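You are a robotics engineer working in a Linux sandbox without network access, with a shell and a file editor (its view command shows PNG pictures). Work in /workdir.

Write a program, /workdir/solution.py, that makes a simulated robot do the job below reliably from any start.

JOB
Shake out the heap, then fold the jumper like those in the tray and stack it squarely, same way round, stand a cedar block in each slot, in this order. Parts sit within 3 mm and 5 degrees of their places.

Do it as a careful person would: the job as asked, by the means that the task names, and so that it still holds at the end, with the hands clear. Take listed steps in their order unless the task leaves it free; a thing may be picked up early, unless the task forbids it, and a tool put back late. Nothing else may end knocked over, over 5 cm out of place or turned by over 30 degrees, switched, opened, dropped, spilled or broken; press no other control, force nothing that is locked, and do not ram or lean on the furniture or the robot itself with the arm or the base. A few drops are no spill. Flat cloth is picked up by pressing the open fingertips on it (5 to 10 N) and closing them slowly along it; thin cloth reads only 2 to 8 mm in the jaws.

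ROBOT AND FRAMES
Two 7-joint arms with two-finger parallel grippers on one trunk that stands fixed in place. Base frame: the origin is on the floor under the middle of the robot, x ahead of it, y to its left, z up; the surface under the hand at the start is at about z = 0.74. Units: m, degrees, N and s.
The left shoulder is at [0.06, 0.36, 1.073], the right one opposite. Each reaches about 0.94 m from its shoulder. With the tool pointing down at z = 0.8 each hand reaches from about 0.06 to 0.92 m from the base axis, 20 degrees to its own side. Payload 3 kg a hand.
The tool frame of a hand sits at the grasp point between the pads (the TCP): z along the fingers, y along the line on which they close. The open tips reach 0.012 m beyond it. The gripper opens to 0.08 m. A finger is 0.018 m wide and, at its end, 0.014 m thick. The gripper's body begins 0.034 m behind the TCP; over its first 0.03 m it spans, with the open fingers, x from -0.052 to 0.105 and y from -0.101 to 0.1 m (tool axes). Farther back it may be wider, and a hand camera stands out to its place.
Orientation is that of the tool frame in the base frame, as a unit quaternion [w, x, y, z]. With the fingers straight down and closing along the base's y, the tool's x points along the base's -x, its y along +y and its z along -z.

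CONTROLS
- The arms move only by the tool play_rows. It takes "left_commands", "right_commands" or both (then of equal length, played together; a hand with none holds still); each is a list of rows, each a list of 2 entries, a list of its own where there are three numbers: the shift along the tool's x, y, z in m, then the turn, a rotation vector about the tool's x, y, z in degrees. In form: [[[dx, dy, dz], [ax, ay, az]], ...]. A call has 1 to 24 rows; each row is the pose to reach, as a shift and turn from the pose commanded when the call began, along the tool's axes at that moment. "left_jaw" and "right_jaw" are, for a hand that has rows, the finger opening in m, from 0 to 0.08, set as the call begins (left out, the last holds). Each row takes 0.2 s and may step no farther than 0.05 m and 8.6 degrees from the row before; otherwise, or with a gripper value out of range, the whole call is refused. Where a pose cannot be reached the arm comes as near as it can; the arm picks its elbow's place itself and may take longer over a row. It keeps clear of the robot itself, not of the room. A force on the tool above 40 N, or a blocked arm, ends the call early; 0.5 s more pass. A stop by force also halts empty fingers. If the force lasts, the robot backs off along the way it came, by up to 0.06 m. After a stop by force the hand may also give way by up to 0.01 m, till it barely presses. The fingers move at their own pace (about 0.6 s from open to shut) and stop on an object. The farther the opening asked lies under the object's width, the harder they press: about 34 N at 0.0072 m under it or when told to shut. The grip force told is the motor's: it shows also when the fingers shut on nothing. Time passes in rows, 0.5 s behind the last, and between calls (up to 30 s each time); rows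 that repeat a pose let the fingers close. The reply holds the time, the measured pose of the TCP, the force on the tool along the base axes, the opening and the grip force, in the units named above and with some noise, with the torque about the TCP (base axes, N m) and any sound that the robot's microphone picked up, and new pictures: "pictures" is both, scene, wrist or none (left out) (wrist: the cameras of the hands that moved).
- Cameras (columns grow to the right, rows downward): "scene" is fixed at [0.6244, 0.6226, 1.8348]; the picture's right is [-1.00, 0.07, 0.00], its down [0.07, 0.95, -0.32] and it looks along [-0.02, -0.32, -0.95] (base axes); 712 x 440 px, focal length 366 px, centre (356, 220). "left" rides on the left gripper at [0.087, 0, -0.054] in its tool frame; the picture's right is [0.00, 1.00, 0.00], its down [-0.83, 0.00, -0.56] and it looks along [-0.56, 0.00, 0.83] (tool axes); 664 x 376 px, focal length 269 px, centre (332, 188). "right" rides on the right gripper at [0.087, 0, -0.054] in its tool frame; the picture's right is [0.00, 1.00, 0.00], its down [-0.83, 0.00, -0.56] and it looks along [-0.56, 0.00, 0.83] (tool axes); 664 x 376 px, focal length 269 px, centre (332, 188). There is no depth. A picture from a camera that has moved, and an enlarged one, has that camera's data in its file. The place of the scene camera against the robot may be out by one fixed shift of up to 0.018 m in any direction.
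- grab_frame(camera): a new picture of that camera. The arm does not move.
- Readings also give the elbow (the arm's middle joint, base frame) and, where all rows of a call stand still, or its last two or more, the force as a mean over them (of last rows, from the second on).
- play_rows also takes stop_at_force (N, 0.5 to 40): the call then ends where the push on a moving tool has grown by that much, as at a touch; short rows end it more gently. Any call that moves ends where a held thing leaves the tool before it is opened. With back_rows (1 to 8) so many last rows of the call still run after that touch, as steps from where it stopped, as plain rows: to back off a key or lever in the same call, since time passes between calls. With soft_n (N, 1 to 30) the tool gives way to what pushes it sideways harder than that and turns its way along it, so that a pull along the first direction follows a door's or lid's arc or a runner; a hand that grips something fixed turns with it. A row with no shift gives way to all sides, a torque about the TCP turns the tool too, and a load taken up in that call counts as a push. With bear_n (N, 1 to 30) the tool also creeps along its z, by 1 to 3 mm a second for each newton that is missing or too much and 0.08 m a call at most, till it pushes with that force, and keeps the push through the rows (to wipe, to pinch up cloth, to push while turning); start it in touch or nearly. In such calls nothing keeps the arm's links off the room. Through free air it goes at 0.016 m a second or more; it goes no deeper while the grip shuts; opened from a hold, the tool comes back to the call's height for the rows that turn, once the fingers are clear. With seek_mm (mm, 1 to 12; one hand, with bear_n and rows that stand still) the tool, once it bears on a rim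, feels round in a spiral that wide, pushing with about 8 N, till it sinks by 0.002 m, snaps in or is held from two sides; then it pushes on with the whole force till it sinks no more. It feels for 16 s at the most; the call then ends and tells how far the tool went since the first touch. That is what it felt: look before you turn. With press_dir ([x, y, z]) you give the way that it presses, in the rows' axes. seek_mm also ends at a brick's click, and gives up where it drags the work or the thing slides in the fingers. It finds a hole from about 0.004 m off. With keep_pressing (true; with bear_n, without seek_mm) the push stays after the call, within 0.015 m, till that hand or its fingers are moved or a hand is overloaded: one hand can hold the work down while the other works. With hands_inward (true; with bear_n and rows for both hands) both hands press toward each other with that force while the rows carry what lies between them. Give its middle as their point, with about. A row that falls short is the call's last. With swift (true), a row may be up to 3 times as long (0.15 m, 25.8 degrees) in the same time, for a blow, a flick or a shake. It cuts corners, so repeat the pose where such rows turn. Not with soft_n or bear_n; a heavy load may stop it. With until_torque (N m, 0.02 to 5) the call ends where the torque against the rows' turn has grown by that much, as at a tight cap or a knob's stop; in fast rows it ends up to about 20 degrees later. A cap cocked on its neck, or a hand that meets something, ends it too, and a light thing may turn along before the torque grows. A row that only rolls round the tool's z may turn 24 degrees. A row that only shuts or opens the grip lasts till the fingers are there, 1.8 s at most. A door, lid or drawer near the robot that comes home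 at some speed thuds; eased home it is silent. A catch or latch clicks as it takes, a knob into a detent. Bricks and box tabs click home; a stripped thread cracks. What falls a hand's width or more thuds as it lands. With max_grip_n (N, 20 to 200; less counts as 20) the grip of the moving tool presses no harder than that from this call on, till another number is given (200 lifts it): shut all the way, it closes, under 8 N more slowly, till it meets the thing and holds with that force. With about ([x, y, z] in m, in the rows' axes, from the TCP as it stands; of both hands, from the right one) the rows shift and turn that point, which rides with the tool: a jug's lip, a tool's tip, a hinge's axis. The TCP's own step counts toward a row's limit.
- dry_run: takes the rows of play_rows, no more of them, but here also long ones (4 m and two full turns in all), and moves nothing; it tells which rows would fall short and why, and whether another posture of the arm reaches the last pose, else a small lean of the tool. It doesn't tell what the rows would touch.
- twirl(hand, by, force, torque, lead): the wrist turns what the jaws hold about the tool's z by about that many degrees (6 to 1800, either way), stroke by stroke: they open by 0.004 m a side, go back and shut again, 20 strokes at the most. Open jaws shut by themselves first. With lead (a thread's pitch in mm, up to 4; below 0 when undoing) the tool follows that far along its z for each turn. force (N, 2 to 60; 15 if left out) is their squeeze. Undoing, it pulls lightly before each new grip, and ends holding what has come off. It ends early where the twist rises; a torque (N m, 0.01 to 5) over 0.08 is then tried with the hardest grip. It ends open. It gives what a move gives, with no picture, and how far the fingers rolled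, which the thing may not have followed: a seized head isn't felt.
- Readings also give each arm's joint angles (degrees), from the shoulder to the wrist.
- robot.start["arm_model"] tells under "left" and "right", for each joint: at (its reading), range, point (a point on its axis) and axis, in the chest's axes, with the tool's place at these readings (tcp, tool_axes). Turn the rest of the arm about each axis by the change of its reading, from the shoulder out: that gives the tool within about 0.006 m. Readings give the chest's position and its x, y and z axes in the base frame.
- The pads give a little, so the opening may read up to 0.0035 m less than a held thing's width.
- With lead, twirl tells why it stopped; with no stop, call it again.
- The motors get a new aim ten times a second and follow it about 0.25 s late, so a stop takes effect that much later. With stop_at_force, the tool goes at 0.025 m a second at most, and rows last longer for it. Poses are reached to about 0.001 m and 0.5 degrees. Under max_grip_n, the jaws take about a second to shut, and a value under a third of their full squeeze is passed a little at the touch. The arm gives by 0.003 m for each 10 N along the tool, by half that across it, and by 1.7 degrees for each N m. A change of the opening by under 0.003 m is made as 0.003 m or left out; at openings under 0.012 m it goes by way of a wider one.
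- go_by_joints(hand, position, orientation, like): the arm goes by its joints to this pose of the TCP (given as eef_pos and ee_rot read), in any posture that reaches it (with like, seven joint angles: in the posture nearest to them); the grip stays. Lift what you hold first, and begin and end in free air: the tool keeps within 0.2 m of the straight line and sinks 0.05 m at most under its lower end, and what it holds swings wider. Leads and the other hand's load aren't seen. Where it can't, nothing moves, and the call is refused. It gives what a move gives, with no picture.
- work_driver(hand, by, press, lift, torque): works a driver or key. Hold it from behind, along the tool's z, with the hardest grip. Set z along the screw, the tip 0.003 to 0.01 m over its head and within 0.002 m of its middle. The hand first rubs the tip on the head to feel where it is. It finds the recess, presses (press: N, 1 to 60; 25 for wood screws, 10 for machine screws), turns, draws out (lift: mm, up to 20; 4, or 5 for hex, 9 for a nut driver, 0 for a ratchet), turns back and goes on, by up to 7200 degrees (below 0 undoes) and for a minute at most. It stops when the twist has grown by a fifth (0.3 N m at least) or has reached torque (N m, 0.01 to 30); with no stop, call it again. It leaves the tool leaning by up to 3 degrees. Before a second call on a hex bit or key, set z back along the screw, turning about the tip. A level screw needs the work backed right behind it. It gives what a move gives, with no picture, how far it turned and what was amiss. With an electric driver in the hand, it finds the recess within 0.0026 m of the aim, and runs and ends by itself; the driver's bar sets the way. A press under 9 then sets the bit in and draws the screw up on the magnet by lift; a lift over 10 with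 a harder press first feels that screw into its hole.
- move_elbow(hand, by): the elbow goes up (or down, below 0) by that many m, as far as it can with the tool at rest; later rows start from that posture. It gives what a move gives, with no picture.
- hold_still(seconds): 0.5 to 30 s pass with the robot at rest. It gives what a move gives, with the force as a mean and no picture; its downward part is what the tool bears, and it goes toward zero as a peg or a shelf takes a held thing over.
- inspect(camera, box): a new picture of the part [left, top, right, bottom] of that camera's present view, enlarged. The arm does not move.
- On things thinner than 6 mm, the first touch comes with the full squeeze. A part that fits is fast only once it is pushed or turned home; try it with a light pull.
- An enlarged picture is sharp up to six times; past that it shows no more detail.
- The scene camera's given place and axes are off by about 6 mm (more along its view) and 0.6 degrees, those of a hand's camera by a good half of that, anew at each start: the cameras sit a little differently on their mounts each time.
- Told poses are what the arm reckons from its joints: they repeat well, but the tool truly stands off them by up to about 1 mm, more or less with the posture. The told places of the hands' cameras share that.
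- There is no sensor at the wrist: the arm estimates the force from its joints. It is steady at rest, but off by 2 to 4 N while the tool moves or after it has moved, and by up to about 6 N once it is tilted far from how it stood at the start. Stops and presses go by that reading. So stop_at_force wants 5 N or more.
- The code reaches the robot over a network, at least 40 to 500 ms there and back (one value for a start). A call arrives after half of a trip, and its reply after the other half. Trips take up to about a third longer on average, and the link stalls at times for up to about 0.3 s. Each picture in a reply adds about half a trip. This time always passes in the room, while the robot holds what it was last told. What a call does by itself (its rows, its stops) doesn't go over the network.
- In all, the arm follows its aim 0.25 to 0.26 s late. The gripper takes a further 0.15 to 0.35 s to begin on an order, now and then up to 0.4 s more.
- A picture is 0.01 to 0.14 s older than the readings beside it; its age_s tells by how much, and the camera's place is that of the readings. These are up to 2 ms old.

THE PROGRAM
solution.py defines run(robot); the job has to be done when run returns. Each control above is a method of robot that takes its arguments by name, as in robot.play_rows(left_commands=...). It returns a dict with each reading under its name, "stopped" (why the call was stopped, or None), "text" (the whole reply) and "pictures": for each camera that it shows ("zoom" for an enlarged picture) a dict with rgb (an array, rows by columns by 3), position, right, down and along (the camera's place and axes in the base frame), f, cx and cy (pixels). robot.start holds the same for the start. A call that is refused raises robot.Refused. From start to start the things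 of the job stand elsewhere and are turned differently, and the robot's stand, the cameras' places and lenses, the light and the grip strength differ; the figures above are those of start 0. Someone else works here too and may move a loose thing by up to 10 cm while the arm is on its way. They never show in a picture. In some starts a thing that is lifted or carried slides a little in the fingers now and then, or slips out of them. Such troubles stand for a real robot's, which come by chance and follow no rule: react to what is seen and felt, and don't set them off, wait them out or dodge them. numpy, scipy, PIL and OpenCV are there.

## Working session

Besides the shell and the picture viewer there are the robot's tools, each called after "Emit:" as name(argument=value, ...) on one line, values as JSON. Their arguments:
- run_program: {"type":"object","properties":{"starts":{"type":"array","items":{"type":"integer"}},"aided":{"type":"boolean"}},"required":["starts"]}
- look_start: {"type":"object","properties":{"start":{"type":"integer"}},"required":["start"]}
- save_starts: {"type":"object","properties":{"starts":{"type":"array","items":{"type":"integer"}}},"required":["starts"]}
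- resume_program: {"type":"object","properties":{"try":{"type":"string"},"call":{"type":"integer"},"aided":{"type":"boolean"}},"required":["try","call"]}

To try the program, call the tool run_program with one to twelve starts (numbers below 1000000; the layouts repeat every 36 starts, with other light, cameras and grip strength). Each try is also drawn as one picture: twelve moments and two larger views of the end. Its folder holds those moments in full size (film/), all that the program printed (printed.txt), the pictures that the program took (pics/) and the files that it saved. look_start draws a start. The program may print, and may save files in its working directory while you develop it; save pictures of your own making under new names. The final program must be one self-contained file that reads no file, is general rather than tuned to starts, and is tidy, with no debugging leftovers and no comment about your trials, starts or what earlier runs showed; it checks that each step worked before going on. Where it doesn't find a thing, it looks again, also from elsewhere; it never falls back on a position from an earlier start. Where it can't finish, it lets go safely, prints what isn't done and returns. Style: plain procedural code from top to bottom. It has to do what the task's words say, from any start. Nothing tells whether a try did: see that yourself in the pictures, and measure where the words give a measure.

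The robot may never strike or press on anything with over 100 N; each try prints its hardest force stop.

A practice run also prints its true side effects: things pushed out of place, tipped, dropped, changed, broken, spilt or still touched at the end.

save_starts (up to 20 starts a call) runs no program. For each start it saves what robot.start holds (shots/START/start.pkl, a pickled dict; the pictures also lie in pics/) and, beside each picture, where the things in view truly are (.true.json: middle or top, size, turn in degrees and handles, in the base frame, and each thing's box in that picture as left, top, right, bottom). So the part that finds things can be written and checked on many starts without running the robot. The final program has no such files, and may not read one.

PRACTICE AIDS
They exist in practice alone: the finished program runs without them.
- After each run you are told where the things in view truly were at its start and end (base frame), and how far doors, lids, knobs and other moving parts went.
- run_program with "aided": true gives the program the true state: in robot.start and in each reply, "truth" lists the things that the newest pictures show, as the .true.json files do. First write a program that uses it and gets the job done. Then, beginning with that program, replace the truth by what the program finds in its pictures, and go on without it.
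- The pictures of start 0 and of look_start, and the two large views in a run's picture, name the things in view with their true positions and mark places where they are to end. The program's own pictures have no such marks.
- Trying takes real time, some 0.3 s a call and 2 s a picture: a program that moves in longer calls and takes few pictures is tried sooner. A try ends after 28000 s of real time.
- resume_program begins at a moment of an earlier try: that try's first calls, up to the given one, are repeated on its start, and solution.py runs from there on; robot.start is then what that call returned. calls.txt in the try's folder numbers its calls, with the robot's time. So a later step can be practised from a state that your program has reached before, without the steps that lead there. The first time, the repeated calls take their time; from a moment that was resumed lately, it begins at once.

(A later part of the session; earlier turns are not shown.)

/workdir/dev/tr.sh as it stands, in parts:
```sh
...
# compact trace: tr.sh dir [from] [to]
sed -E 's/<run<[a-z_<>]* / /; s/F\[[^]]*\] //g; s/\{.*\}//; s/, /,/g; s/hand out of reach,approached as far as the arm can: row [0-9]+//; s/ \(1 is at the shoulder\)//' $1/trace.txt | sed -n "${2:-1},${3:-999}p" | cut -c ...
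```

View /workdir/view/a.png

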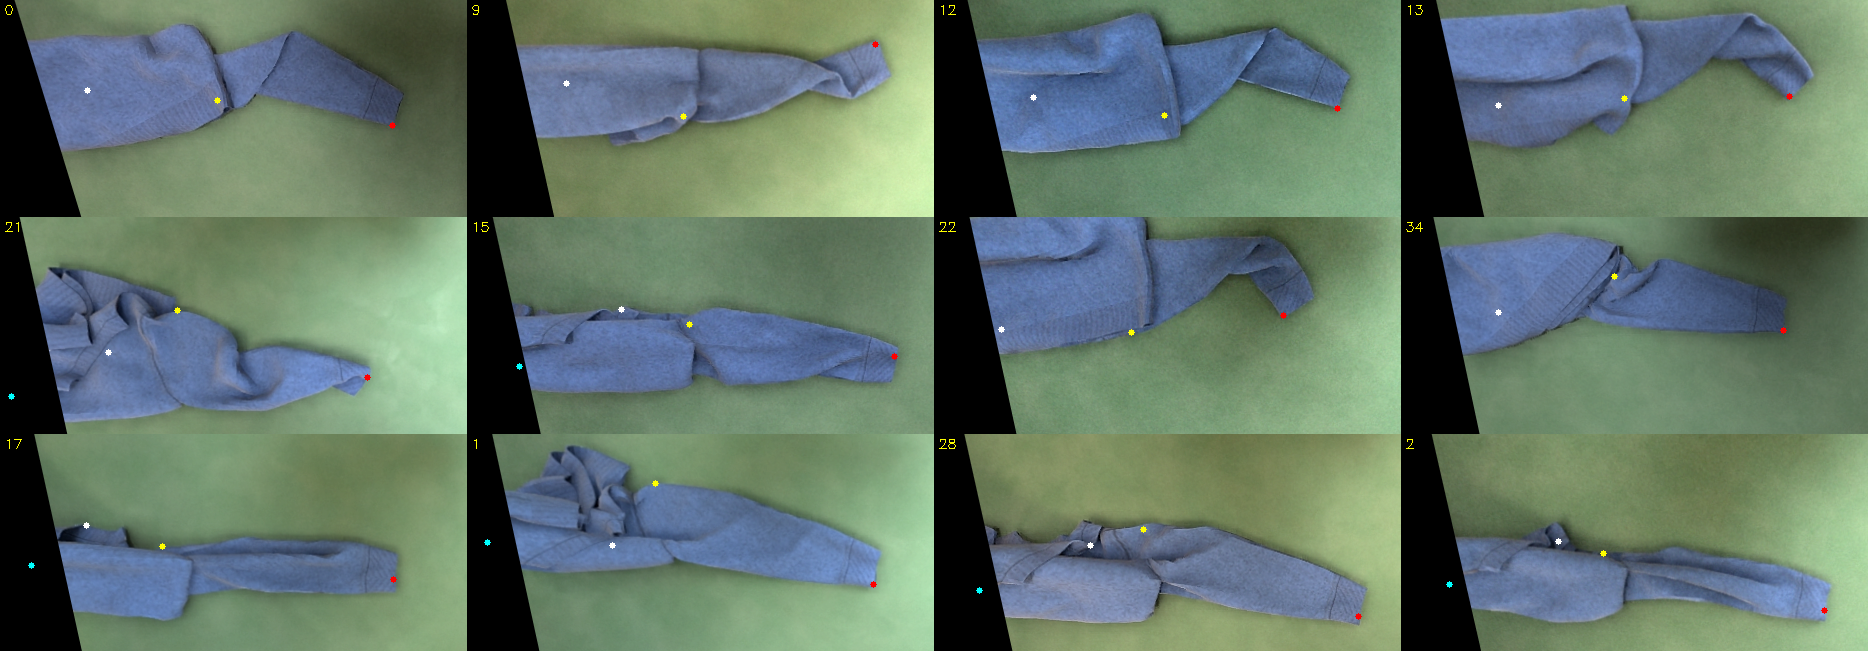

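```bash
cd /workdir && f(){ sed -E "s/F\[[^]]*\] //g; s/, /,/g; s/\{[^}]*\}//; s/hand out of reach,approached as far as the arm can//g" | cut -c1-330; }; tail -6 runs/011_start21/trace.txt | f; echo; tail -3 runs/011_start15/trace.txt | f; echo; tail -2 runs/011_start0/trace.txt | f; echo; grep -c SHORT runs/011_start*/trace.txt | tr '\n' ' '; grep -h SHORT runs/011_start*/trace.txt | awk '{print $3}' | sort | uniq -c; echo; tail -12 runs/011_start13/trace.txt | head -7 | f; grep -A3 'come_over<fold_in_half' runs/011_start2/trace.txt | tail -3 | f; tail -2 runs/011_start2/log.txt | cut -c1-200
```

```text
150  390.2 move<transfer<run n11  | l [0.614,-0.035,1.018,-90,0,-13] w0.0067 q[17,23,19,98,4,52,-59] | r [0.613,-0.18,1.021,90,0,13] w0.0049 q[-8,8,23,118,12,52,-82]  
151  394.6 move<transfer<run n20  | l [0.261,-0.328,1.032,-90,0,-16] w0.0064 q[50,26,27,96,-9,45,-12] | r [0.255,-0.477,1.03,90,0,16] w0.0049 q[-31,-55,-10,168,5,76,-127]  SHORT ['left : row 16 (row 16: the arm would meet the other arm; short by 0.005 m and 0.0 degrees)']
152  396.3 move<transfer<run n16  | l [0.26,-0.329,1.023,-90,0,-16] w0.0064 q[50,27,26,97,-10,44,-11] | r [0.256,-0.479,1.012,90,0,20] w0.0049 q[-29,-52,-14,169,5,74,-129]  SHORT ['left : row 1 (row 1: the arm would meet the other arm; short by 0.011 m and 0.0 degrees)']
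153  397.6 move<transfer<run n15  | l [0.26,-0.329,1.019,-90,0,-16] w0.0064 q[50,27,26,97,-10,43,-11] | r [0.256,-0.479,0.996,90,0,24] w0.0049 q[-28,-48,-17,169,6,72,-131]  SHORT ['left : row 1 (row 1: the arm would meet the other arm; short by 0.016 m and 0.0 degrees)']
154  398.7 move<transfer<run n15  | l [0.26,-0.329,1.019,-90,0,-16] w0.0064 q[50,27,26,97,-10,43,-11] | r [0.256,-0.479,0.986,90,0,26] w0.0049 q[-26,-46,-21,169,6,71,-132]  SHORT ['left : row 1 (row 1: the arm would meet the other arm; short by 0.02 m and 0.0 degrees)']
155  400.1 move<transfer<run n15  | l [0.259,-0.33,1.001,-90,0,-16] w0.0064 q[51,28,26,98,-11,42,-11] | r [0.257,-0.48,0.972,90,0,30] w0.0049 q[-25,-41,-24,169,7,70,-134]  SHORT ['left : row 2 (row 2: the arm would meet the other arm; short by 0.021 m and 0.0 degrees)']

112  283.8 move<look<shake_out n11  | l [0.974,0.124,1.085,0,65,-15] w0.0799 q[16,75,-7,25,6,13,13]  SHORT ['left : row 1 (row 1: the arm is stretched; short by 0.043 m and 1.0 degrees)']
113  284.7 move<look<shake_out n11  | l [0.974,0.123,1.084,0,65,-15] w0.0799 q[16,74,-5,28,5,12,14]  SHORT ['left : row 1 (row 1: the arm is stretched; short by 0.043 m and 1.0 degrees)']
114  285.6 move<look<shake_out n11  | l [0.974,0.124,1.084,0,65,-15] w0.0799 q[16,75,-4,25,3,13,15]  SHORT ['left : row 1 (row 1: the arm is stretched; short by 0.043 m and 1.0 degrees)']

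108  249.8 set_jaws<pinch<fold_in_half n3  | l [0.422,0.447,0.757,-99,-2,-13] w0.0023 q[-12,20,1,152,42,18,-152] | r [0.402,0.31,0.757,81,3,13] w0.0040 q[57,57,6,83,-2,27,-19]  
109  253.1 move<fold_in_half<run n13  | l [0.703,0.403,0.777,-99,-3,-13] w0.0023 q[-3,43,-3,100,21,43,-121] | r [0.675,0.255,0.774,52,28,36] w0.0040 q[40,78,10,57,3,1,-17] STOP stopped in row 13 (right hand): the force on the tool passed its limit at 40 N (the readings are from after th 

runs/011_start0/trace.txt:0 runs/011_start1/trace.txt:0 runs/011_start12/trace.txt:1 runs/011_start13/trace.txt:0 runs/011_start15/trace.txt:4 runs/011_start17/trace.txt:0 runs/011_start2/trace.txt:0 runs/011_start21/trace.txt:5 runs/011_start22/trace.txt:0 runs/011_start28/trace.txt:0 runs/011_start34/trace.txt:0 runs/011_start9/trace.txt:0       4 move<look<shake_out
      6 move<transfer<run

136  325.3 pinch<transfer<run n4  | l [0.634,0.19,0.765,-90,0,-13] w0.0451 q[-3,39,18,117,4,23,-83] | r [0.636,0.05,0.766,90,0,13] w0.0451 q[21,51,14,93,0,30,-60]  
137  327.0 pinch<transfer<run n4  | l [0.635,0.189,0.764,-90,0,-13] w0.0448 q[-3,39,18,116,4,23,-83] | r [0.636,0.051,0.763,90,1,13] w0.0451 q[22,51,14,93,0,30,-60]  
138  329.2 set_jaws<pinch<transfer n3  | l [0.636,0.189,0.765,-90,0,-13] w0.0076 q[-3,39,18,116,4,23,-84] | r [0.636,0.052,0.763,90,1,13] w0.0054 q[21,52,14,93,0,30,-60]  
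139  332.3 move<transfer<run n11  | l [0.776,0.191,1.019,-90,0,-13] w0.0073 q[-3,37,18,76,2,66,-79] | r [0.776,0.048,1.019,75,5,21] w0.0054 q[18,51,16,56,5,60,-51]  
140  337.4 move<transfer<run n21  | l [0.603,-0.283,1.032,-76,7,-25] w0.0073 q[36,49,20,60,-4,50,-27] | r [0.606,-0.432,1.031,90,0,16] w0.0054 q[-22,5,10,119,17,61,-110]  
141  341.9 move<transfer<run n16  | l [0.431,-0.287,0.826,-90,0,-16] w0.0073 q[43,49,19,90,-10,30,-28] | r [0.43,-0.434,0.824,90,0,16] w0.0054 q[-23,6,10,155,34,26,-135]  
142  344.2 set_jaws<let_go<transfer n1  | l [0.43,-0.287,0.826,-90,0,-16] w0.0451 q[43,49,19,90,-10,30,-27] | r [0.429,-0.434,0.824,90,0,16] w0.0454 q[-23,6,10,156,34,26,-135]  
160  359.5 move<pinch<fold_in_half n4  | l [0.398,0.167,0.767,-91,0,-13] w0.0400 q[55,21,-18,149,81,17,-132] | r [0.396,0.021,0.767,89,0,13] w0.0405 q[40,28,10,137,33,6,-72]  
161  360.9 pinch<fold_in_half<run n4  | l [0.398,0.165,0.758,-91,0,-13] w0.0400 q[55,23,-17,148,84,17,-134] | r [0.396,0.024,0.756,89,0,13] w0.0405 q[40,31,11,136,33,5,-72]  
162  362.2 pinch<fold_in_half<run n4  | l [0.398,0.164,0.757,-91,0,-13] w0.0399 q[55,23,-17,148,85,17,-135] | r [0.397,0.025,0.754,89,0,13] w0.0403 q[40,31,11,136,33,4,-73]  
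 352.4 tuck 0.0989 1.0000 0.2300 [[0.5458, 0.091, -1.1691], [0.3569, 0.1968]] [{name: blue jumper, centre: [0.5600, 0.0890, 0.7500], corners: [[0.3630, 0.0470, 0.7460], [0.7240, -0.0120, 0.7510], [0.7
 364.6 pinch {left: [-0.0006, -0.0027, 0.0044], right: [0.0012, 0.0041, 0.0004]} [0.0027, 0.0]
```

```bash
cd /workdir && ls && ls src dev runs && wc -l src/*.py dev/*.py && cat src/core.py
```

```text
dev
pics
runs
shots
solution.py
src
start0
tmp
view
dev:
b.sh
build.py
dry.py
exp3.py
exp4.py
exp5.py
exp6.py
exp7.py
exp_common.py
fake.py
lib0.py
lint.py
mont.py
pick.py
sheet.py
snaps.py
tr.sh
vis.py

runs:
003_start3
004_start3
005_start2
005_start3
005_start7
005_start8
006_start10
006_start14
006_start2
006_start20
006_start27
006_start3
006_start31
006_start35
006_start4
006_start6
006_start8
006_start9
007_start18
007_start30
007_start8
007_start9
008_start12
008_start13
008_start15
008_start2
008_start34
008_start4
009_start13
009_start15
009_start2
009_start34
009_start4
010_start0
010_start1
010_start11
010_start13
010_start17
010_start18
010_start21
010_start22
010_start28
010_start9
011_start0
011_start1
011_start12
011_start13
011_start15
011_start17
011_start2
011_start21
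011_start22
011_start28
011_start34
011_start9

src:
blocks.py
blockvision.py
cloth.py
clothvision.py
core.py
survey.py
tray.py
  222 src/blocks.py
   80 src/blockvision.py
  300 src/cloth.py
   84 src/clothvision.py
  360 src/core.py
   85 src/survey.py
   81 src/tray.py
   11 dev/build.py
   40 dev/dry.py
  187 dev/exp3.py
   33 dev/exp4.py
   22 dev/exp5.py
   14 dev/exp6.py
   44 dev/exp7.py
   33 dev/exp_common.py
   31 dev/fake.py
   67 dev/lib0.py
   11 dev/lint.py
   14 dev/mont.py
   12 dev/pick.py
   21 dev/sheet.py
   13 dev/snaps.py
   20 dev/vis.py
 1785 total
import cv2
import numpy as np
from scipy import ndimage
from scipy.optimize import least_squares, minimize
from scipy.spatial.transform import Rotation

HANDS = ("left", "right")
SIDE = {"left": 1.0, "right": -1.0}
OTHER = {"left": "right", "right": "left"}
SHOULDER = {"left": np.array([0.06, 0.36, 1.073]), "right": np.array([0.06, -0.36, 1.073])}
ARM_SPAN = (0.235, 0.697)               # shoulder to wrist: nearly folded, nearly straight
TABLE = 0.74
TOUCH = TABLE + 0.012                   # the TCP with the fingertips on the table
CAMERA_ON_HAND = np.array([0.087, 0.0, -0.054])
HAND_BODY = np.array([[x, y, -0.034] for x in (-0.052, 0.105) for y in (-0.05, 0.05)])
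CELL = 0.002                            # the mesh of a map of the table
FINGERS_DOWN = Rotation.from_matrix(np.diag([-1.0, 1.0, -1.0]))

STATE = {}                              # the robot, its last reply and what has been measured


class Trouble(Exception):
    """A step did not work."""


def attempt(step, *arguments):
    """Runs a step that may fail without harm; tells whether it worked."""
    try:
        step(*arguments)
        return True
    except Trouble as trouble:
        log("attempt", step.__name__, trouble)  # dev
        return False


# ---------------------------------------------------------------- poses
# A pose is [x, y, z, yaw, lean x, lean y]. Yaw is the way the hand's camera faces; the jaws
# close across it. The lean points where the fingers point, its length is the tilt in degrees.

def unit(v):
    v = np.asarray(v, float)
    return v / np.maximum(np.linalg.norm(v, axis=-1, keepdims=True), 1e-9)


def heading(degrees):
    return np.array([np.cos(np.radians(degrees)), np.sin(np.radians(degrees))])


def bearing(v):
    return float(np.degrees(np.arctan2(v[1], v[0])))


def across(v):
    return np.array([-v[1], v[0]])


def wrap(angle, period=360.0):
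    return (angle + period / 2) % period - period / 2


def make_pose(xy, z, yaw=0.0, lean=(0.0, 0.0)):
    return np.array([xy[0], xy[1], z, yaw, lean[0], lean[1]], float)


def shifted(pose, dx=0.0, dy=0.0, dz=0.0):
    return pose + np.array([dx, dy, dz, 0.0, 0.0, 0.0])


def at_height(pose, z):
    return shifted(pose, dz=z - pose[2])


def rotation(poses):
    yaw, x, y = np.asarray(poses)[..., 3:].T
    lean = Rotation.from_rotvec(np.array([y, -x, 0 * x]).T, degrees=True)
    return lean * Rotation.from_rotvec(np.array([0 * x, 0 * x, yaw]).T, degrees=True) * FINGERS_DOWN


def reading(hand, name):
    return np.array(STATE["reply"][hand + "_" + name], float)


def tool_turn(hand):
    return Rotation.from_quat(np.roll(reading(hand, "ee_rot"), -1))


def pose_of(hand):
    axes = tool_turn(hand).as_matrix()
    lean = unit(axes[:2, 2]) * np.degrees(np.arccos(np.clip(-axes[2, 2], -1, 1)))
    upright = Rotation.from_rotvec([-lean[1], lean[0], 0.0], degrees=True).as_matrix() @ axes
    last = STATE["yaw"][hand]
    position = reading(hand, "eef_pos")
    return make_pose(position, position[2], last + wrap(bearing(-upright[:2, 0]) - last), lean)


def stretch(hand, poses):
    """How far the wrist is from the shoulder with the tool at these poses."""
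    tilt = np.radians(np.linalg.norm(poses[..., 4:], axis=-1, keepdims=True))
    fingers = np.concatenate([unit(poses[..., 4:]) * np.sin(tilt), -np.cos(tilt)], -1)
    flange = poses[..., :3] - 0.207 * fingers - SHOULDER[hand]
    along = (flange * fingers).sum(-1)
    return np.hypot(along, np.linalg.norm(flange - along[..., None] * fingers, axis=-1) - 0.088)


def overreach(hand, poses):
    """How far these poses lie outside of what the arm can reach."""
    span = stretch(hand, np.asarray(poses))
    return np.maximum(np.maximum(span - ARM_SPAN[1], ARM_SPAN[0] - span), 0.0)


def within_reach(hand, poses, way=None):
    """The poses, leaned out or in (or along a given way) as far as the arm needs."""
    flat = np.atleast_2d(poses)
    outward = unit(flat[:, :2] - SHOULDER[hand][:2])
    way = outward if way is None else unit(way) * np.sign(outward @ way + 1e-9)[:, None]
    way = way * np.where(stretch(hand, flat) < ARM_SPAN[0], -1.0, 1.0)[:, None]
    tilts = np.arange(0.0, 80.0, 0.5)
    tried = np.repeat(flat[:, None], len(tilts), 1)
    tried[..., 4:] += way[:, None] * tilts[:, None]
    best = np.argmin(overreach(hand, tried) + 1e-4 * tilts, axis=1)
    return tried[np.arange(len(flat)), best].reshape(np.shape(poses))


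def body_height(pose):
    """The height of the lowest corner of the gripper's body."""
    return pose[2] + rotation(pose).apply(HAND_BODY)[:, 2].min()


def wrist_room(hand, xy, yaw):
    """Degrees left before the wrist's last joint meets its stop."""
    middle = bearing(np.asarray(xy[:2]) - SHOULDER[hand][:2]) - 45.0 * SIDE[hand]
    return 164.0 - abs(yaw - middle)


def jaw_yaws(hand, xy, closing, near=0.0):
    """The yaws at which the jaws close along this line, the nearest to a preferred yaw first."""
    options = [wrap(bearing(closing) - 90.0, 180.0) + 180.0 * k for k in (-1, 0, 1)]
    return sorted((y for y in options if wrist_room(hand, xy, y) > 20), key=lambda y: abs(y - near))


def tool_at(hand, angles):
    """The place and the axes of the tool at these joint angles."""
    model = STATE["robot"].start["arm_model"][hand]
    place, axes = np.array(model["tcp"]), np.array(model["tool_axes"]).T
    turns = np.array(model["axis"]) * (np.asarray(angles) - model["at"])[:, None]
    for point, turn in zip(model["point"][::-1], Rotation.from_rotvec(turns, degrees=True).as_matrix()[::-1]):
        place, axes = point + turn @ (place - point), turn @ axes
    return place + [0.0, 0.0, SHOULDER[hand][2]], axes


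def easy_posture(hand, pose):
    """Joint angles for this pose with the elbow up and in one plane with the fingers."""
    facing = bearing(pose[:2] - SHOULDER[hand][:2])
    guess = np.array([-SIDE[hand] * facing, 20, 0, 110, 0, 45, SIDE[hand] * (pose[3] - facing)])
    wanted = rotation(pose).as_matrix()

    def misfit(angles):
        place, axes = tool_at(hand, angles)
        return np.r_[1000 * (place - pose[:3]), 100 * (axes - wanted).ravel(),
                     0.1 * angles[4], 0.05 * angles[2], 0.002 * (angles - guess)]

    return least_squares(misfit, guess, method="lm", max_nfev=200).x


# ---------------------------------------------------------------- moving

def take(reply):
    STATE["reply"] = {**STATE["reply"], "pictures": {}, **reply}
    return reply


def play(paths, jaw=None, **options):
    """One call: a list of poses for each hand, one a row; None keeps the hand where it is."""
    for hand, path in paths.items():
        origin, back = reading(hand, "eef_pos"), tool_turn(hand).inv()
        options[hand + "_commands"] = [
            [[0.0] * 3, [0.0] * 3] if pose is None else
            [back.apply(pose[:3] - origin).tolist(),
             (back * rotation(pose)).as_rotvec(degrees=True).tolist()] for pose in path]
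        if jaw and hand in jaw:
            options[hand + "_jaw"] = float(jaw[hand])
    reply = take(STATE["robot"].play_rows(**options))
    for hand in paths:
        STATE["yaw"][hand] = unwound_yaw(hand)
    trace(paths, options)  # dev
    return reply


def unwound_yaw(hand):
    """The hand's yaw, counted on the turn that the wrist is on."""
    STATE["yaw"][hand] = bearing(reading(hand, "eef_pos") - SHOULDER[hand]) - 45.0 * SIDE[hand]
    return pose_of(hand)[3]


def between(poses, places):
    return np.stack([np.interp(places, np.arange(len(poses)), column) for column in poses.T], -1)


def plan(goals, step):
    """Evenly paced rows through each hand's poses, and for each row how many it has passed."""
    legs = max(len(poses) for poses in goals.values())
    fine = np.linspace(0, legs, 30 * legs + 1)
    ways = {hand: within_reach(hand, between(np.array([pose_of(hand)] + list(poses)), fine))
            for hand, poses in goals.items()}
    cost = np.full(len(fine) - 1, 1e-6)
    for hand, way in ways.items():
        way[0] = pose_of(hand)
        turns = rotation(way)
        cost = np.maximum(cost, np.linalg.norm(np.diff(way[:, :3], axis=0), axis=1) / step)
        cost = np.maximum(cost, np.degrees((turns[:-1].inv() * turns[1:]).magnitude()) / 7.6)
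    total = np.r_[0.0, np.cumsum(cost)]
    marks = np.linspace(0, total[-1], int(np.ceil(total[-1])) + 1)[1:]
    places = np.interp(marks, total, np.arange(len(total)))
    return {hand: between(way, places) for hand, way in ways.items()}, (places / 30).astype(int)


def arrived(hand, pose):
    turn = np.degrees((tool_turn(hand).inv() * rotation(pose)).magnitude())
    return np.linalg.norm(reading(hand, "eef_pos") - pose[:3]) < 0.007 and turn < 4.0


def move(goals, step=0.045, hold=0, jaw=None, **options):
    """Takes each hand through its poses, in step with the other; a touch that is asked for ends the move."""
    goals = {hand: list(np.atleast_2d(poses)) for hand, poses in goals.items()}
    setbacks = 0
    while True:
        paths, passed = plan(goals, step)
        last = len(passed) + hold <= 24
        count = len(passed) if last else min(24, (len(passed) + 1) // 2)
        part = {h: list(path[:count]) + [path[-1]] * (hold * last) for h, path in paths.items()}
        asked = {name: value for name, value in options.items() if last or name != "pictures"}
        reply = play(part, jaw, **asked)
        if reply["stopped"]:
            if "stop_at_force" in options:
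                return reply
            raise Trouble(reply["stopped"].split(";")[0])
        if all(arrived(hand, path[-1]) for hand, path in part.items()):
            if last:
                return reply
            done = passed[count - 1]
        else:
            setbacks += 1
            if setbacks > 3:
                raise Trouble("an arm cannot follow its way")
            gaps = sum(np.linalg.norm(paths[h][:count, :3] - pose_of(h)[:3], axis=1) for h in paths)
            done = passed[np.argmin(gaps)]
        goals = {hand: poses[min(done, len(poses) - 1):] for hand, poses in goals.items()}


def travel(hand, pose):
    """Takes a hand through free air to this pose, and its arm into an easy posture."""
    pose = within_reach(hand, pose)
    try:
        take(STATE["robot"].go_by_joints(
            hand=hand, position=pose[:3].tolist(), orientation=np.roll(rotation(pose).as_quat(), 1).tolist(),
            like=easy_posture(hand, pose).tolist()))
        STATE["yaw"][hand] = unwound_yaw(hand)
        trace({hand: []}, {"goal": np.round(pose, 3).tolist(), "like": np.round(easy_posture(hand, pose)).astype(int).tolist()})  # dev
    except STATE["robot"].Refused:
        log("refused", hand, pose)  # dev
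        pass
    if not arrived(hand, pose):
        move({hand: pose})


def set_jaws(jaw, rows=1, **options):
    return play({hand: [None] * rows for hand in jaw}, jaw, **options)


def arc(start, end, rise, count=10):
    """Poses on a bow from start to end."""
    angles = np.pi * np.arange(1, count + 1) / count
    shares = 0.5 * angles / np.pi + 0.25 * (1 - np.cos(angles))
    return [shifted(start + (end - start) * s, dz=rise * np.sin(a)) for s, a in zip(shares, angles)]


def rest_pose(hand):
    return make_pose((0.40, STATE["middle"] + 0.5 * SIDE[hand]), 1.1)


# ---------------------------------------------------------------- looking

def project(picture, points):
    d = np.asarray(points, float) - picture["position"]
    depth = np.maximum(d @ picture["along"], 1e-3)
    return np.stack([picture["cx"] + picture["f"] * (d @ picture["right"]) / depth,
                     picture["cy"] + picture["f"] * (d @ picture["down"]) / depth], -1)


def sample(picture, image, points):
    """What an image of this picture's size holds at these points in the room; 0 outside it."""
    u, v = np.moveaxis(project(picture, points) - 0.5, -1, 0)
    return ndimage.map_coordinates(np.asarray(image, np.float32), [v, u], order=1, output=float)


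def in_view(picture, points):
    """Whether these points show in a hand's picture, clear of its border and of the fingers."""
    u, v = np.moveaxis(project(picture, points), -1, 0)
    height, width = picture["rgb"].shape[:2]
    return (u > 4) & (u < width - 4) & (v > 4) & (v < 0.67 * height)


def corrected(picture, mount):
    """The picture with its camera shifted (m) and turned (radians) on its mount."""
    axes = np.array([picture["right"], picture["down"], picture["along"]])
    right, down, along = Rotation.from_rotvec(mount[3:]).as_matrix().T @ axes
    return dict(picture, position=picture["position"] + mount[:3] @ axes, right=right, down=down, along=along)


def grid(centre, half, z, cell):
    xs = centre[0] + np.arange(-half[0], half[0], cell)
    ys = centre[1] + np.arange(-half[1], half[1], cell)
    x, y = np.meshgrid(xs, ys, indexing="ij")
    return np.stack([x, y, np.full_like(x, z)], -1)


def log_colours(picture):
    return np.moveaxis(np.log(cv2.GaussianBlur(picture["rgb"].astype(np.float32), (0, 0), 0.8) + 4.0), -1, 0)


def is_blue(picture):
    r, g, b = log_colours(picture)
    return np.minimum(b - g, 0.5 * (b - r)) > 0.07


def is_green(picture):
    r, g, b = log_colours(picture)
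    return (g - r > 0.03) & (g - b > 0.0)


def redness(picture):
    r, g, b = log_colours(picture)
    return r - 1.5 * g + 0.5 * b


def view_pose(hand, xy, height, yaw=0.0):
    """A pose from which the hand's camera sees this place from above, clear of the fingers."""
    poses = []
    for pitch in range(-24, 40, 2):
        pose = make_pose((0, 0), 0, yaw, heading(yaw) * pitch)
        back = heading(yaw) * height * np.tan(np.radians(pitch + 24))
        pose[:3] = np.r_[np.asarray(xy[:2]) - back, TABLE + height] - rotation(pose).apply(CAMERA_ON_HAND)
        poses.append(pose)
    return poses[np.argmin(overreach(hand, poses))]


def picture_of(hand):
    """The hand's picture at this moment."""
    if hand not in STATE["reply"]["pictures"]:
        take(STATE["robot"].grab_frame(camera=hand))
    return corrected(STATE["reply"]["pictures"][hand], STATE["mount"][hand])


def look(hand, xy, height, yaw=0.0):
    """A picture of this place from above."""
    pose = view_pose(hand, xy, height, yaw)
    above = at_height(pose_of(hand), max(pose_of(hand)[2], min(pose[2], 0.92)))
    move({hand: [above, pose]}, hold=1, jaw={hand: 0.08}, pictures="wrist")
    snap(picture_of(hand))  # dev
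    return picture_of(hand)
```

```bash
cd /workdir && cat src/cloth.py
```

```text
# ---------------------------------------------------------------- handling cloth

def tip_pose(hand, xy, floor, yaw, lean=0.0):
    """The pose with the fingertips on a place, leaned along the hand's heading as far as the arm needs."""
    pose = within_reach(hand, make_pose(xy, floor + 0.012, yaw, heading(yaw) * lean), heading(yaw))
    tilt = np.radians(np.linalg.norm(pose[4:]))
    return shifted(pose, *(-0.012 * np.sin(tilt) * unit(pose[4:])), 0.012 * (np.cos(tilt) - 1) + 0.009 * np.sin(tilt))


def strain(hand, pose):
    """How badly a pose on the table suits the arm, counted in degrees of lean."""
    return np.linalg.norm(pose[4:]) + 3000 * (overreach(hand, pose) + max(TABLE + 0.005 - body_height(pose), 0.0))


def best_pinch(hands, places, closing, slack, near=0.0):
    """The hand and the yaw that reach these places best and close near this line; the first hand is preferred."""
    choices = []
    for hand in hands:
        for turn in range(-slack, slack + 1, 15):
            for yaw in jaw_yaws(hand, places[0], heading(bearing(closing) + turn)):
                cost = max(strain(hand, tip_pose(hand, xy, TABLE, yaw)) for xy in places)
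                choices.append((cost + 0.4 * abs(turn) + 0.1 * abs(yaw - near) + 8 * hands.index(hand), hand, yaw))
    return min(choices)[1:]


def park(hand):
    """Takes a hand out of the other's way."""
    if not arrived(hand, within_reach(hand, rest_pose(hand))):
        if pose_of(hand)[2] < 0.89:
            move({hand: at_height(pose_of(hand), 0.9)})
        travel(hand, rest_pose(hand))


def come_over(goals):
    """Brings the hands over these poses; a hand that has none makes way."""
    if len(goals) == 1:
        park(OTHER[next(iter(goals))])
    for hand in sorted(goals, key=lambda hand: abs(pose_of(hand)[1] - STATE["middle"])):
        if pose_of(hand)[2] < 0.89:
            move({hand: at_height(pose_of(hand), 0.9)})
        travel(hand, shifted(goals[hand], dy=0.05 * SIDE[hand] * (len(goals) - 1), dz=0.16))


def pinch(goals, opening, thickness=0.003):
    """Presses the open fingertips on the cloth at these poses and shuts them along it."""
    move({hand: [shifted(pose, dz=0.06), shifted(pose, dz=thickness + 0.005)] for hand, pose in goals.items()},
         jaw=dict.fromkeys(goals, opening))
    for _ in range(4):
        play({hand: [None] * 4 for hand in goals}, bear_n=7)
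        if all(reading(hand, "ft_force")[2] > 4 or pose_of(hand)[2] < goals[hand][2] + 0.002 for hand in goals):
            break
    for _ in range(2):
        if not set_jaws(dict.fromkeys(goals, 0.0), rows=3, bear_n=7)["stopped"]:
            break
    log("pinch", {h: (pose_of(h) - goals[h])[:3] for h in goals}, [reading(h, "width") for h in goals])  # dev
    check_hold(goals)


def check_hold(hands):
    if not all(0.0012 < reading(hand, "width") < 0.025 for hand in hands):
        raise Trouble("no cloth is between the pads")


def let_go(hands, opening=0.03):
    """Opens the fingers and lifts them off the cloth."""
    set_jaws(dict.fromkeys(hands, opening))
    move({hand: shifted(pose_of(hand), dz=0.05) for hand in hands}, step=0.02)


def carry(hands, start, closing, ends, rise, height):
    """Pinches the cloth with one hand and lays it over, on a bow, by way of these places."""
    hand, yaw = best_pinch(hands, [start] + ends, closing, 45)
    grip = tip_pose(hand, start, TABLE, yaw)
    come_over({hand: grip})
    try:
        pinch({hand: grip}, 0.03)
        poses = [tip_pose(hand, xy, TABLE + height + 0.025 * (xy is not ends[-1]), yaw) for xy in ends]
        move({hand: arc(grip, poses[0], rise) + poses[1:]}, step=0.035, hold=1)
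        check_hold([hand])
    finally:
        let_go([hand], 0.025)


def see_jumper(spot, height, hand="left"):
    """The map of the jumper from a new picture of this place."""
    park(OTHER[hand])
    return cloth_map(look(hand, spot, height), spot)


def middle_of(cloth):
    return cloth[0][cloth[1]].mean(0)


# ---------------------------------------------------------------- shaking the jumper out
# Hung by its cuffs the jumper doubles over at the armpits. It is laid down so, and then
# opened by its hem: that leaves it on its face, with the collar toward the robot.

def choose_bench():
    """Sets the place on the bare table where both hands can work on the jumper."""
    x, y = STATE["tray"][:2]
    STATE["middle"] = y + np.interp(y, [-0.71, -0.65, -0.38, -0.28, -0.16, -0.06], [0.6, 0.54, 0.54, 0.44, 0.44, 0.4])
    STATE["bench"] = np.array([max(0.52 - 0.4 * max(STATE["middle"] - 0.18, 0.0), x + 0.03), STATE["middle"]])


def find_jumper(spot):
    """The map of the jumper; it is sought at this place first, then all over the table."""
    places = [spot] + [STATE["home"][:2] + offset for offset in ((0.3, 0.75), (0.1, 0.7), (0.3, 0.35), (0.05, 0.35))]
    for place in places:
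        try:
            cloth = see_jumper(place, 0.5)
        except Trouble:
            continue
        return cloth if np.linalg.norm(middle_of(cloth) - place) < 0.12 else see_jumper(middle_of(cloth), 0.5)
    raise Trouble("the jumper is not to be seen")


def take_end(spot, side):
    """Pinches, with the left hand, the end of the jumper that sticks out to one side."""
    cloth = find_jumper(spot)
    end, way = cloth_tip(cloth, np.array([0.0, side]))
    if np.linalg.norm(end - middle_of(cloth)) < 0.2:
        cloth = see_jumper((end + middle_of(cloth)) / 2, 0.27)
        end, way = cloth_tip(cloth, np.array([0.0, side]))
        yaw = best_pinch(["left"], [end], across(way), 90)[1]
        grip, opening = tip_pose("left", end, TABLE, yaw), 0.05
    else:
        yaw = best_pinch(["left"], [end], way, 90)[1]
        grip, opening = tip_pose("left", end, TABLE, yaw), 0.03
    come_over({"left": grip})
    pinch({"left": grip}, opening, 0.006)


def drape():
    """Lifts the jumper clear by the left hand and trails it over the table; gives its far end."""
    y = STATE["middle"]
    low = pose_of("left")
    high = make_pose((0.5, max(y - 0.22, -0.22)), 1.55)
    move({"left": [at_height(low, 0.9), at_height(0.75 * low + 0.25 * high, 1.2), high]}, hold=4)
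    check_hold(["left"])
    move({"left": [shifted(high, dy=0.04, dz=-0.11), make_pose((0.5, y + 0.07), 1.3), make_pose((0.5, y + 0.36), 1.08)]},
         step=0.04)
    check_hold(["left"])
    spot = np.array([0.5, y - 0.17])
    return cloth_tip(cloth_map(look("right", spot, 0.35), spot), np.array([0.0, -1.0]))


def hang_by_cuffs(spot, side):
    """Takes one cuff in each hand: the far end of the hanging jumper is a cuff, and full span shows both are."""
    for _ in range(6):
        try:
            take_end(spot, side)
            spot, side = STATE["bench"], -1.0
            end, way = drape()
            log("far end", end - STATE["bench"], way, thing("blue jumper"))  # dev
            if end[1] < STATE["middle"] - 0.08:
                grip = tip_pose("right", end, TABLE, best_pinch(["right"], [end], way, 60)[1])
                travel("right", shifted(grip, dz=0.16))
                pinch({"right": grip}, 0.03)
                return
        except Trouble as trouble:
            log("trouble", trouble)  # dev
            pass
        put_down()
    raise Trouble("the cuffs of the jumper cannot be found")


def put_down():
    """Lays down whatever cloth the hands still hold, and frees both."""
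    for hand in HANDS:
        if 0.0012 < reading(hand, "width") < 0.02 and pose_of(hand)[2] > 0.8:
            attempt(move, {hand: make_pose(STATE["bench"] + [0.0, 0.28 * SIDE[hand]], 0.8)})
    attempt(let_go, HANDS, 0.05)


def by_cuffs(*steps):
    """Poses of both hands, each step given as ahead of the bench's middle, aside of it, and height."""
    return {hand: [make_pose(STATE["bench"] + [ahead, SIDE[hand] * aside], z) for ahead, aside, z in steps]
            for hand in HANDS}


def shake_and_lay():
    """Shakes the jumper between the hands and draws it onto the table."""
    move(by_cuffs((0.03, 0.28, 1.15), (0.03, 0.335, 1.2)))
    play({hand: [shifted(pose_of(hand), dz=0.05 * k) for k in (1, 1, -1, -1, 1, 1, -1, -1, 0, 0, 0)] for hand in HANDS},
         swift=True)
    check_hold(HANDS)
    aside = np.clip(STATE["middle"] - STATE["tray"][1] - 0.16, 0.25, 0.32)
    ahead = np.sqrt(0.214 ** 2 - (aside - 0.15) ** 2)
    move(by_cuffs((-0.2, 0.335, 1.14)), hold=2)
    move(by_cuffs((-0.2, 0.335, 1.09), (-0.19, 0.335, 1.03), (ahead - 0.02, aside + 0.005, 0.8), (ahead, aside, 0.765)),
         step=0.035)
    check_hold(HANDS)
    let_go(HANDS, 0.04)


def open_by_hem():
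    """Turns the hem of the doubled jumper over to the far side."""
    corners = hem_corners(see_jumper(STATE["bench"] - [0.05, 0.0], 0.5))
    along = corners["left"] - corners["right"]
    log("hem", corners, np.linalg.norm(along), thing("blue jumper"))  # dev
    if not 0.2 < np.linalg.norm(along) < 0.31 or abs(bearing(along) - 90) > 25:
        raise Trouble("the hem does not lie straight")
    place = np.r_[(corners["left"] + corners["right"]) / 2, bearing(along) - 90]
    grips, ends = {}, {}
    for hand in HANDS:
        spots = placed(place, [(u, SIDE[hand] * (np.linalg.norm(along) / 2 - 0.018)) for u in (0.008, 0.413)])
        wanted = place[2] - STATE["v"]["hem_yaw"] * SIDE[hand]
        yaw = best_pinch([hand], spots, heading(wanted + 90), 45, wanted)[1]
        grips[hand], ends[hand] = tip_pose(hand, spots[0], TABLE, yaw), tip_pose(hand, spots[1], TABLE + 0.006, yaw)
    come_over(grips)
    pinch(grips, 0.03)
    move({hand: arc(grips[hand], ends[hand], 0.14, 12) for hand in HANDS}, hold=1)
    check_hold(HANDS)
    let_go(HANDS, STATE["v"]["hem_open"])
    return np.r_[placed(place, (0.075, 0.0)), place[2]]


def shake_out():
    """Shakes the heap out and lays the jumper flat on its face; gives its place and its map."""
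    spot, side = STATE["home"][:2] + [0.3, 0.74], -1.0
    for _ in range(5):
        hang_by_cuffs(spot, side)
        spot, side = STATE["bench"], 1.0
        try:
            shake_and_lay()
            guess = open_by_hem()
        except Trouble as trouble:
            log("trouble", trouble)  # dev
            put_down()
            continue
        cloth = see_jumper(STATE["bench"] + [0.04, 0.0], 0.5)
        place, errors = fit_body(cloth, guess)
        seam = front_seam(look("left", placed(place, (0.04, 0.0)), 0.25), place)
        log("flat", place, place - guess, (abs(errors) < 0.008).mean(), seam, np.round(1000 * errors.reshape(6, 12)[:, [0, 5, 11]]), thing("blue jumper"))  # dev
        if (abs(errors) < 0.008).mean() > 0.45 and seam < 0.012:
            return place, cloth
        side = -1.0
    raise Trouble("the jumper does not come to lie flat")


# ---------------------------------------------------------------- folding

CREASE = 0.087                          # of the side folds, from the jumper's middle line


def edge_at(cloth, place, side, u):
    """How far the cloth reaches to one side of the jumper's middle line at this distance from the collar."""
    points = own(place, cloth[0][cloth[1]])
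    return np.max(side * points[abs(points[:, 0] - u) < 0.008, 1], initial=0.0)


def fold_flap(place, side, u, edge, height):
    """Folds the cloth's edge at this point in over the side crease."""
    start, end = placed(place, [(u, side * (edge - 0.005)), (u, side * min(2 * CREASE - edge + 0.008, 0.058))])
    carry(["left", "right"], start, end - start, [end], 0.035, height)


def fold_side(place, side, cloth):
    """Folds one side in: the shoulder first, then the sleeve across and down the back."""
    fold_flap(place, side, 0.08, 0.151, 0.012)
    cloth = see_jumper(placed(place, (0.19, side * 0.08)), 0.42)
    cuff, way = cloth_tip(cloth, side * across(heading(place[2])))
    log("cuff", own(place, cuff), way, thing("blue jumper"))  # dev
    ends = [placed(place, (u, -side * v)) for u, v in STATE["v"]["sleeve"]]
    carry(["left", "right"], cuff, across(heading(place[2])), ends, 0.12, 0.012)


def tuck_in(place):
    """Folds in whatever still lies outside the side creases; gives the map of the strip."""
    for _ in range(6):
        cloth = see_jumper(placed(place, (0.175, 0.0)), 0.4)
        edges = [(edge_at(cloth, place, side, u), side, u) for side in (1.0, -1.0) for u in np.arange(0.04, 0.33, 0.01)]
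        edge, side, u = max(edges)
        log("tuck", edge, side, u, box_around(cloth[0][cloth[1]], place[2]), thing("blue jumper"))  # dev
        if edge < CREASE + 0.013:
            return cloth
        attempt(fold_flap, place, side, u, edge, 0.014)
    return cloth


def side_by_side(place, u, aside, floor, lean=13.0):
    """Poses of both hands, close together at one distance along a place, with the jaws closing along it."""
    poses = {}
    for hand in HANDS:
        xy = placed(place, (u, SIDE[hand] * aside))
        options = [tip_pose(hand, xy, floor, place[2] - (90 - turn) * SIDE[hand], lean) for turn in (0, 15, 30, 45)]
        poses[hand] = options[np.argmin([strain(hand, pose) + 4 * k for k, pose in enumerate(options)])]
    return poses


def fold_in_half(cloth, turn):
    """Lays the collar end of the strip over onto its hem."""
    strip, size = box_around(cloth[0][cloth[1]], turn)
    grips = side_by_side(strip, 0.03 - size[0] / 2, 0.07, TABLE)
    ends = side_by_side(strip, 0.318 - size[0] / 2, 0.07, TABLE + 0.02)
    come_over(grips)
    pinch(grips, 0.04, 0.008)
    move({hand: arc(grips[hand], ends[hand], 0.12, 12) for hand in HANDS}, step=0.035, hold=1)
    check_hold(HANDS)
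    let_go(HANDS, 0.04)
```

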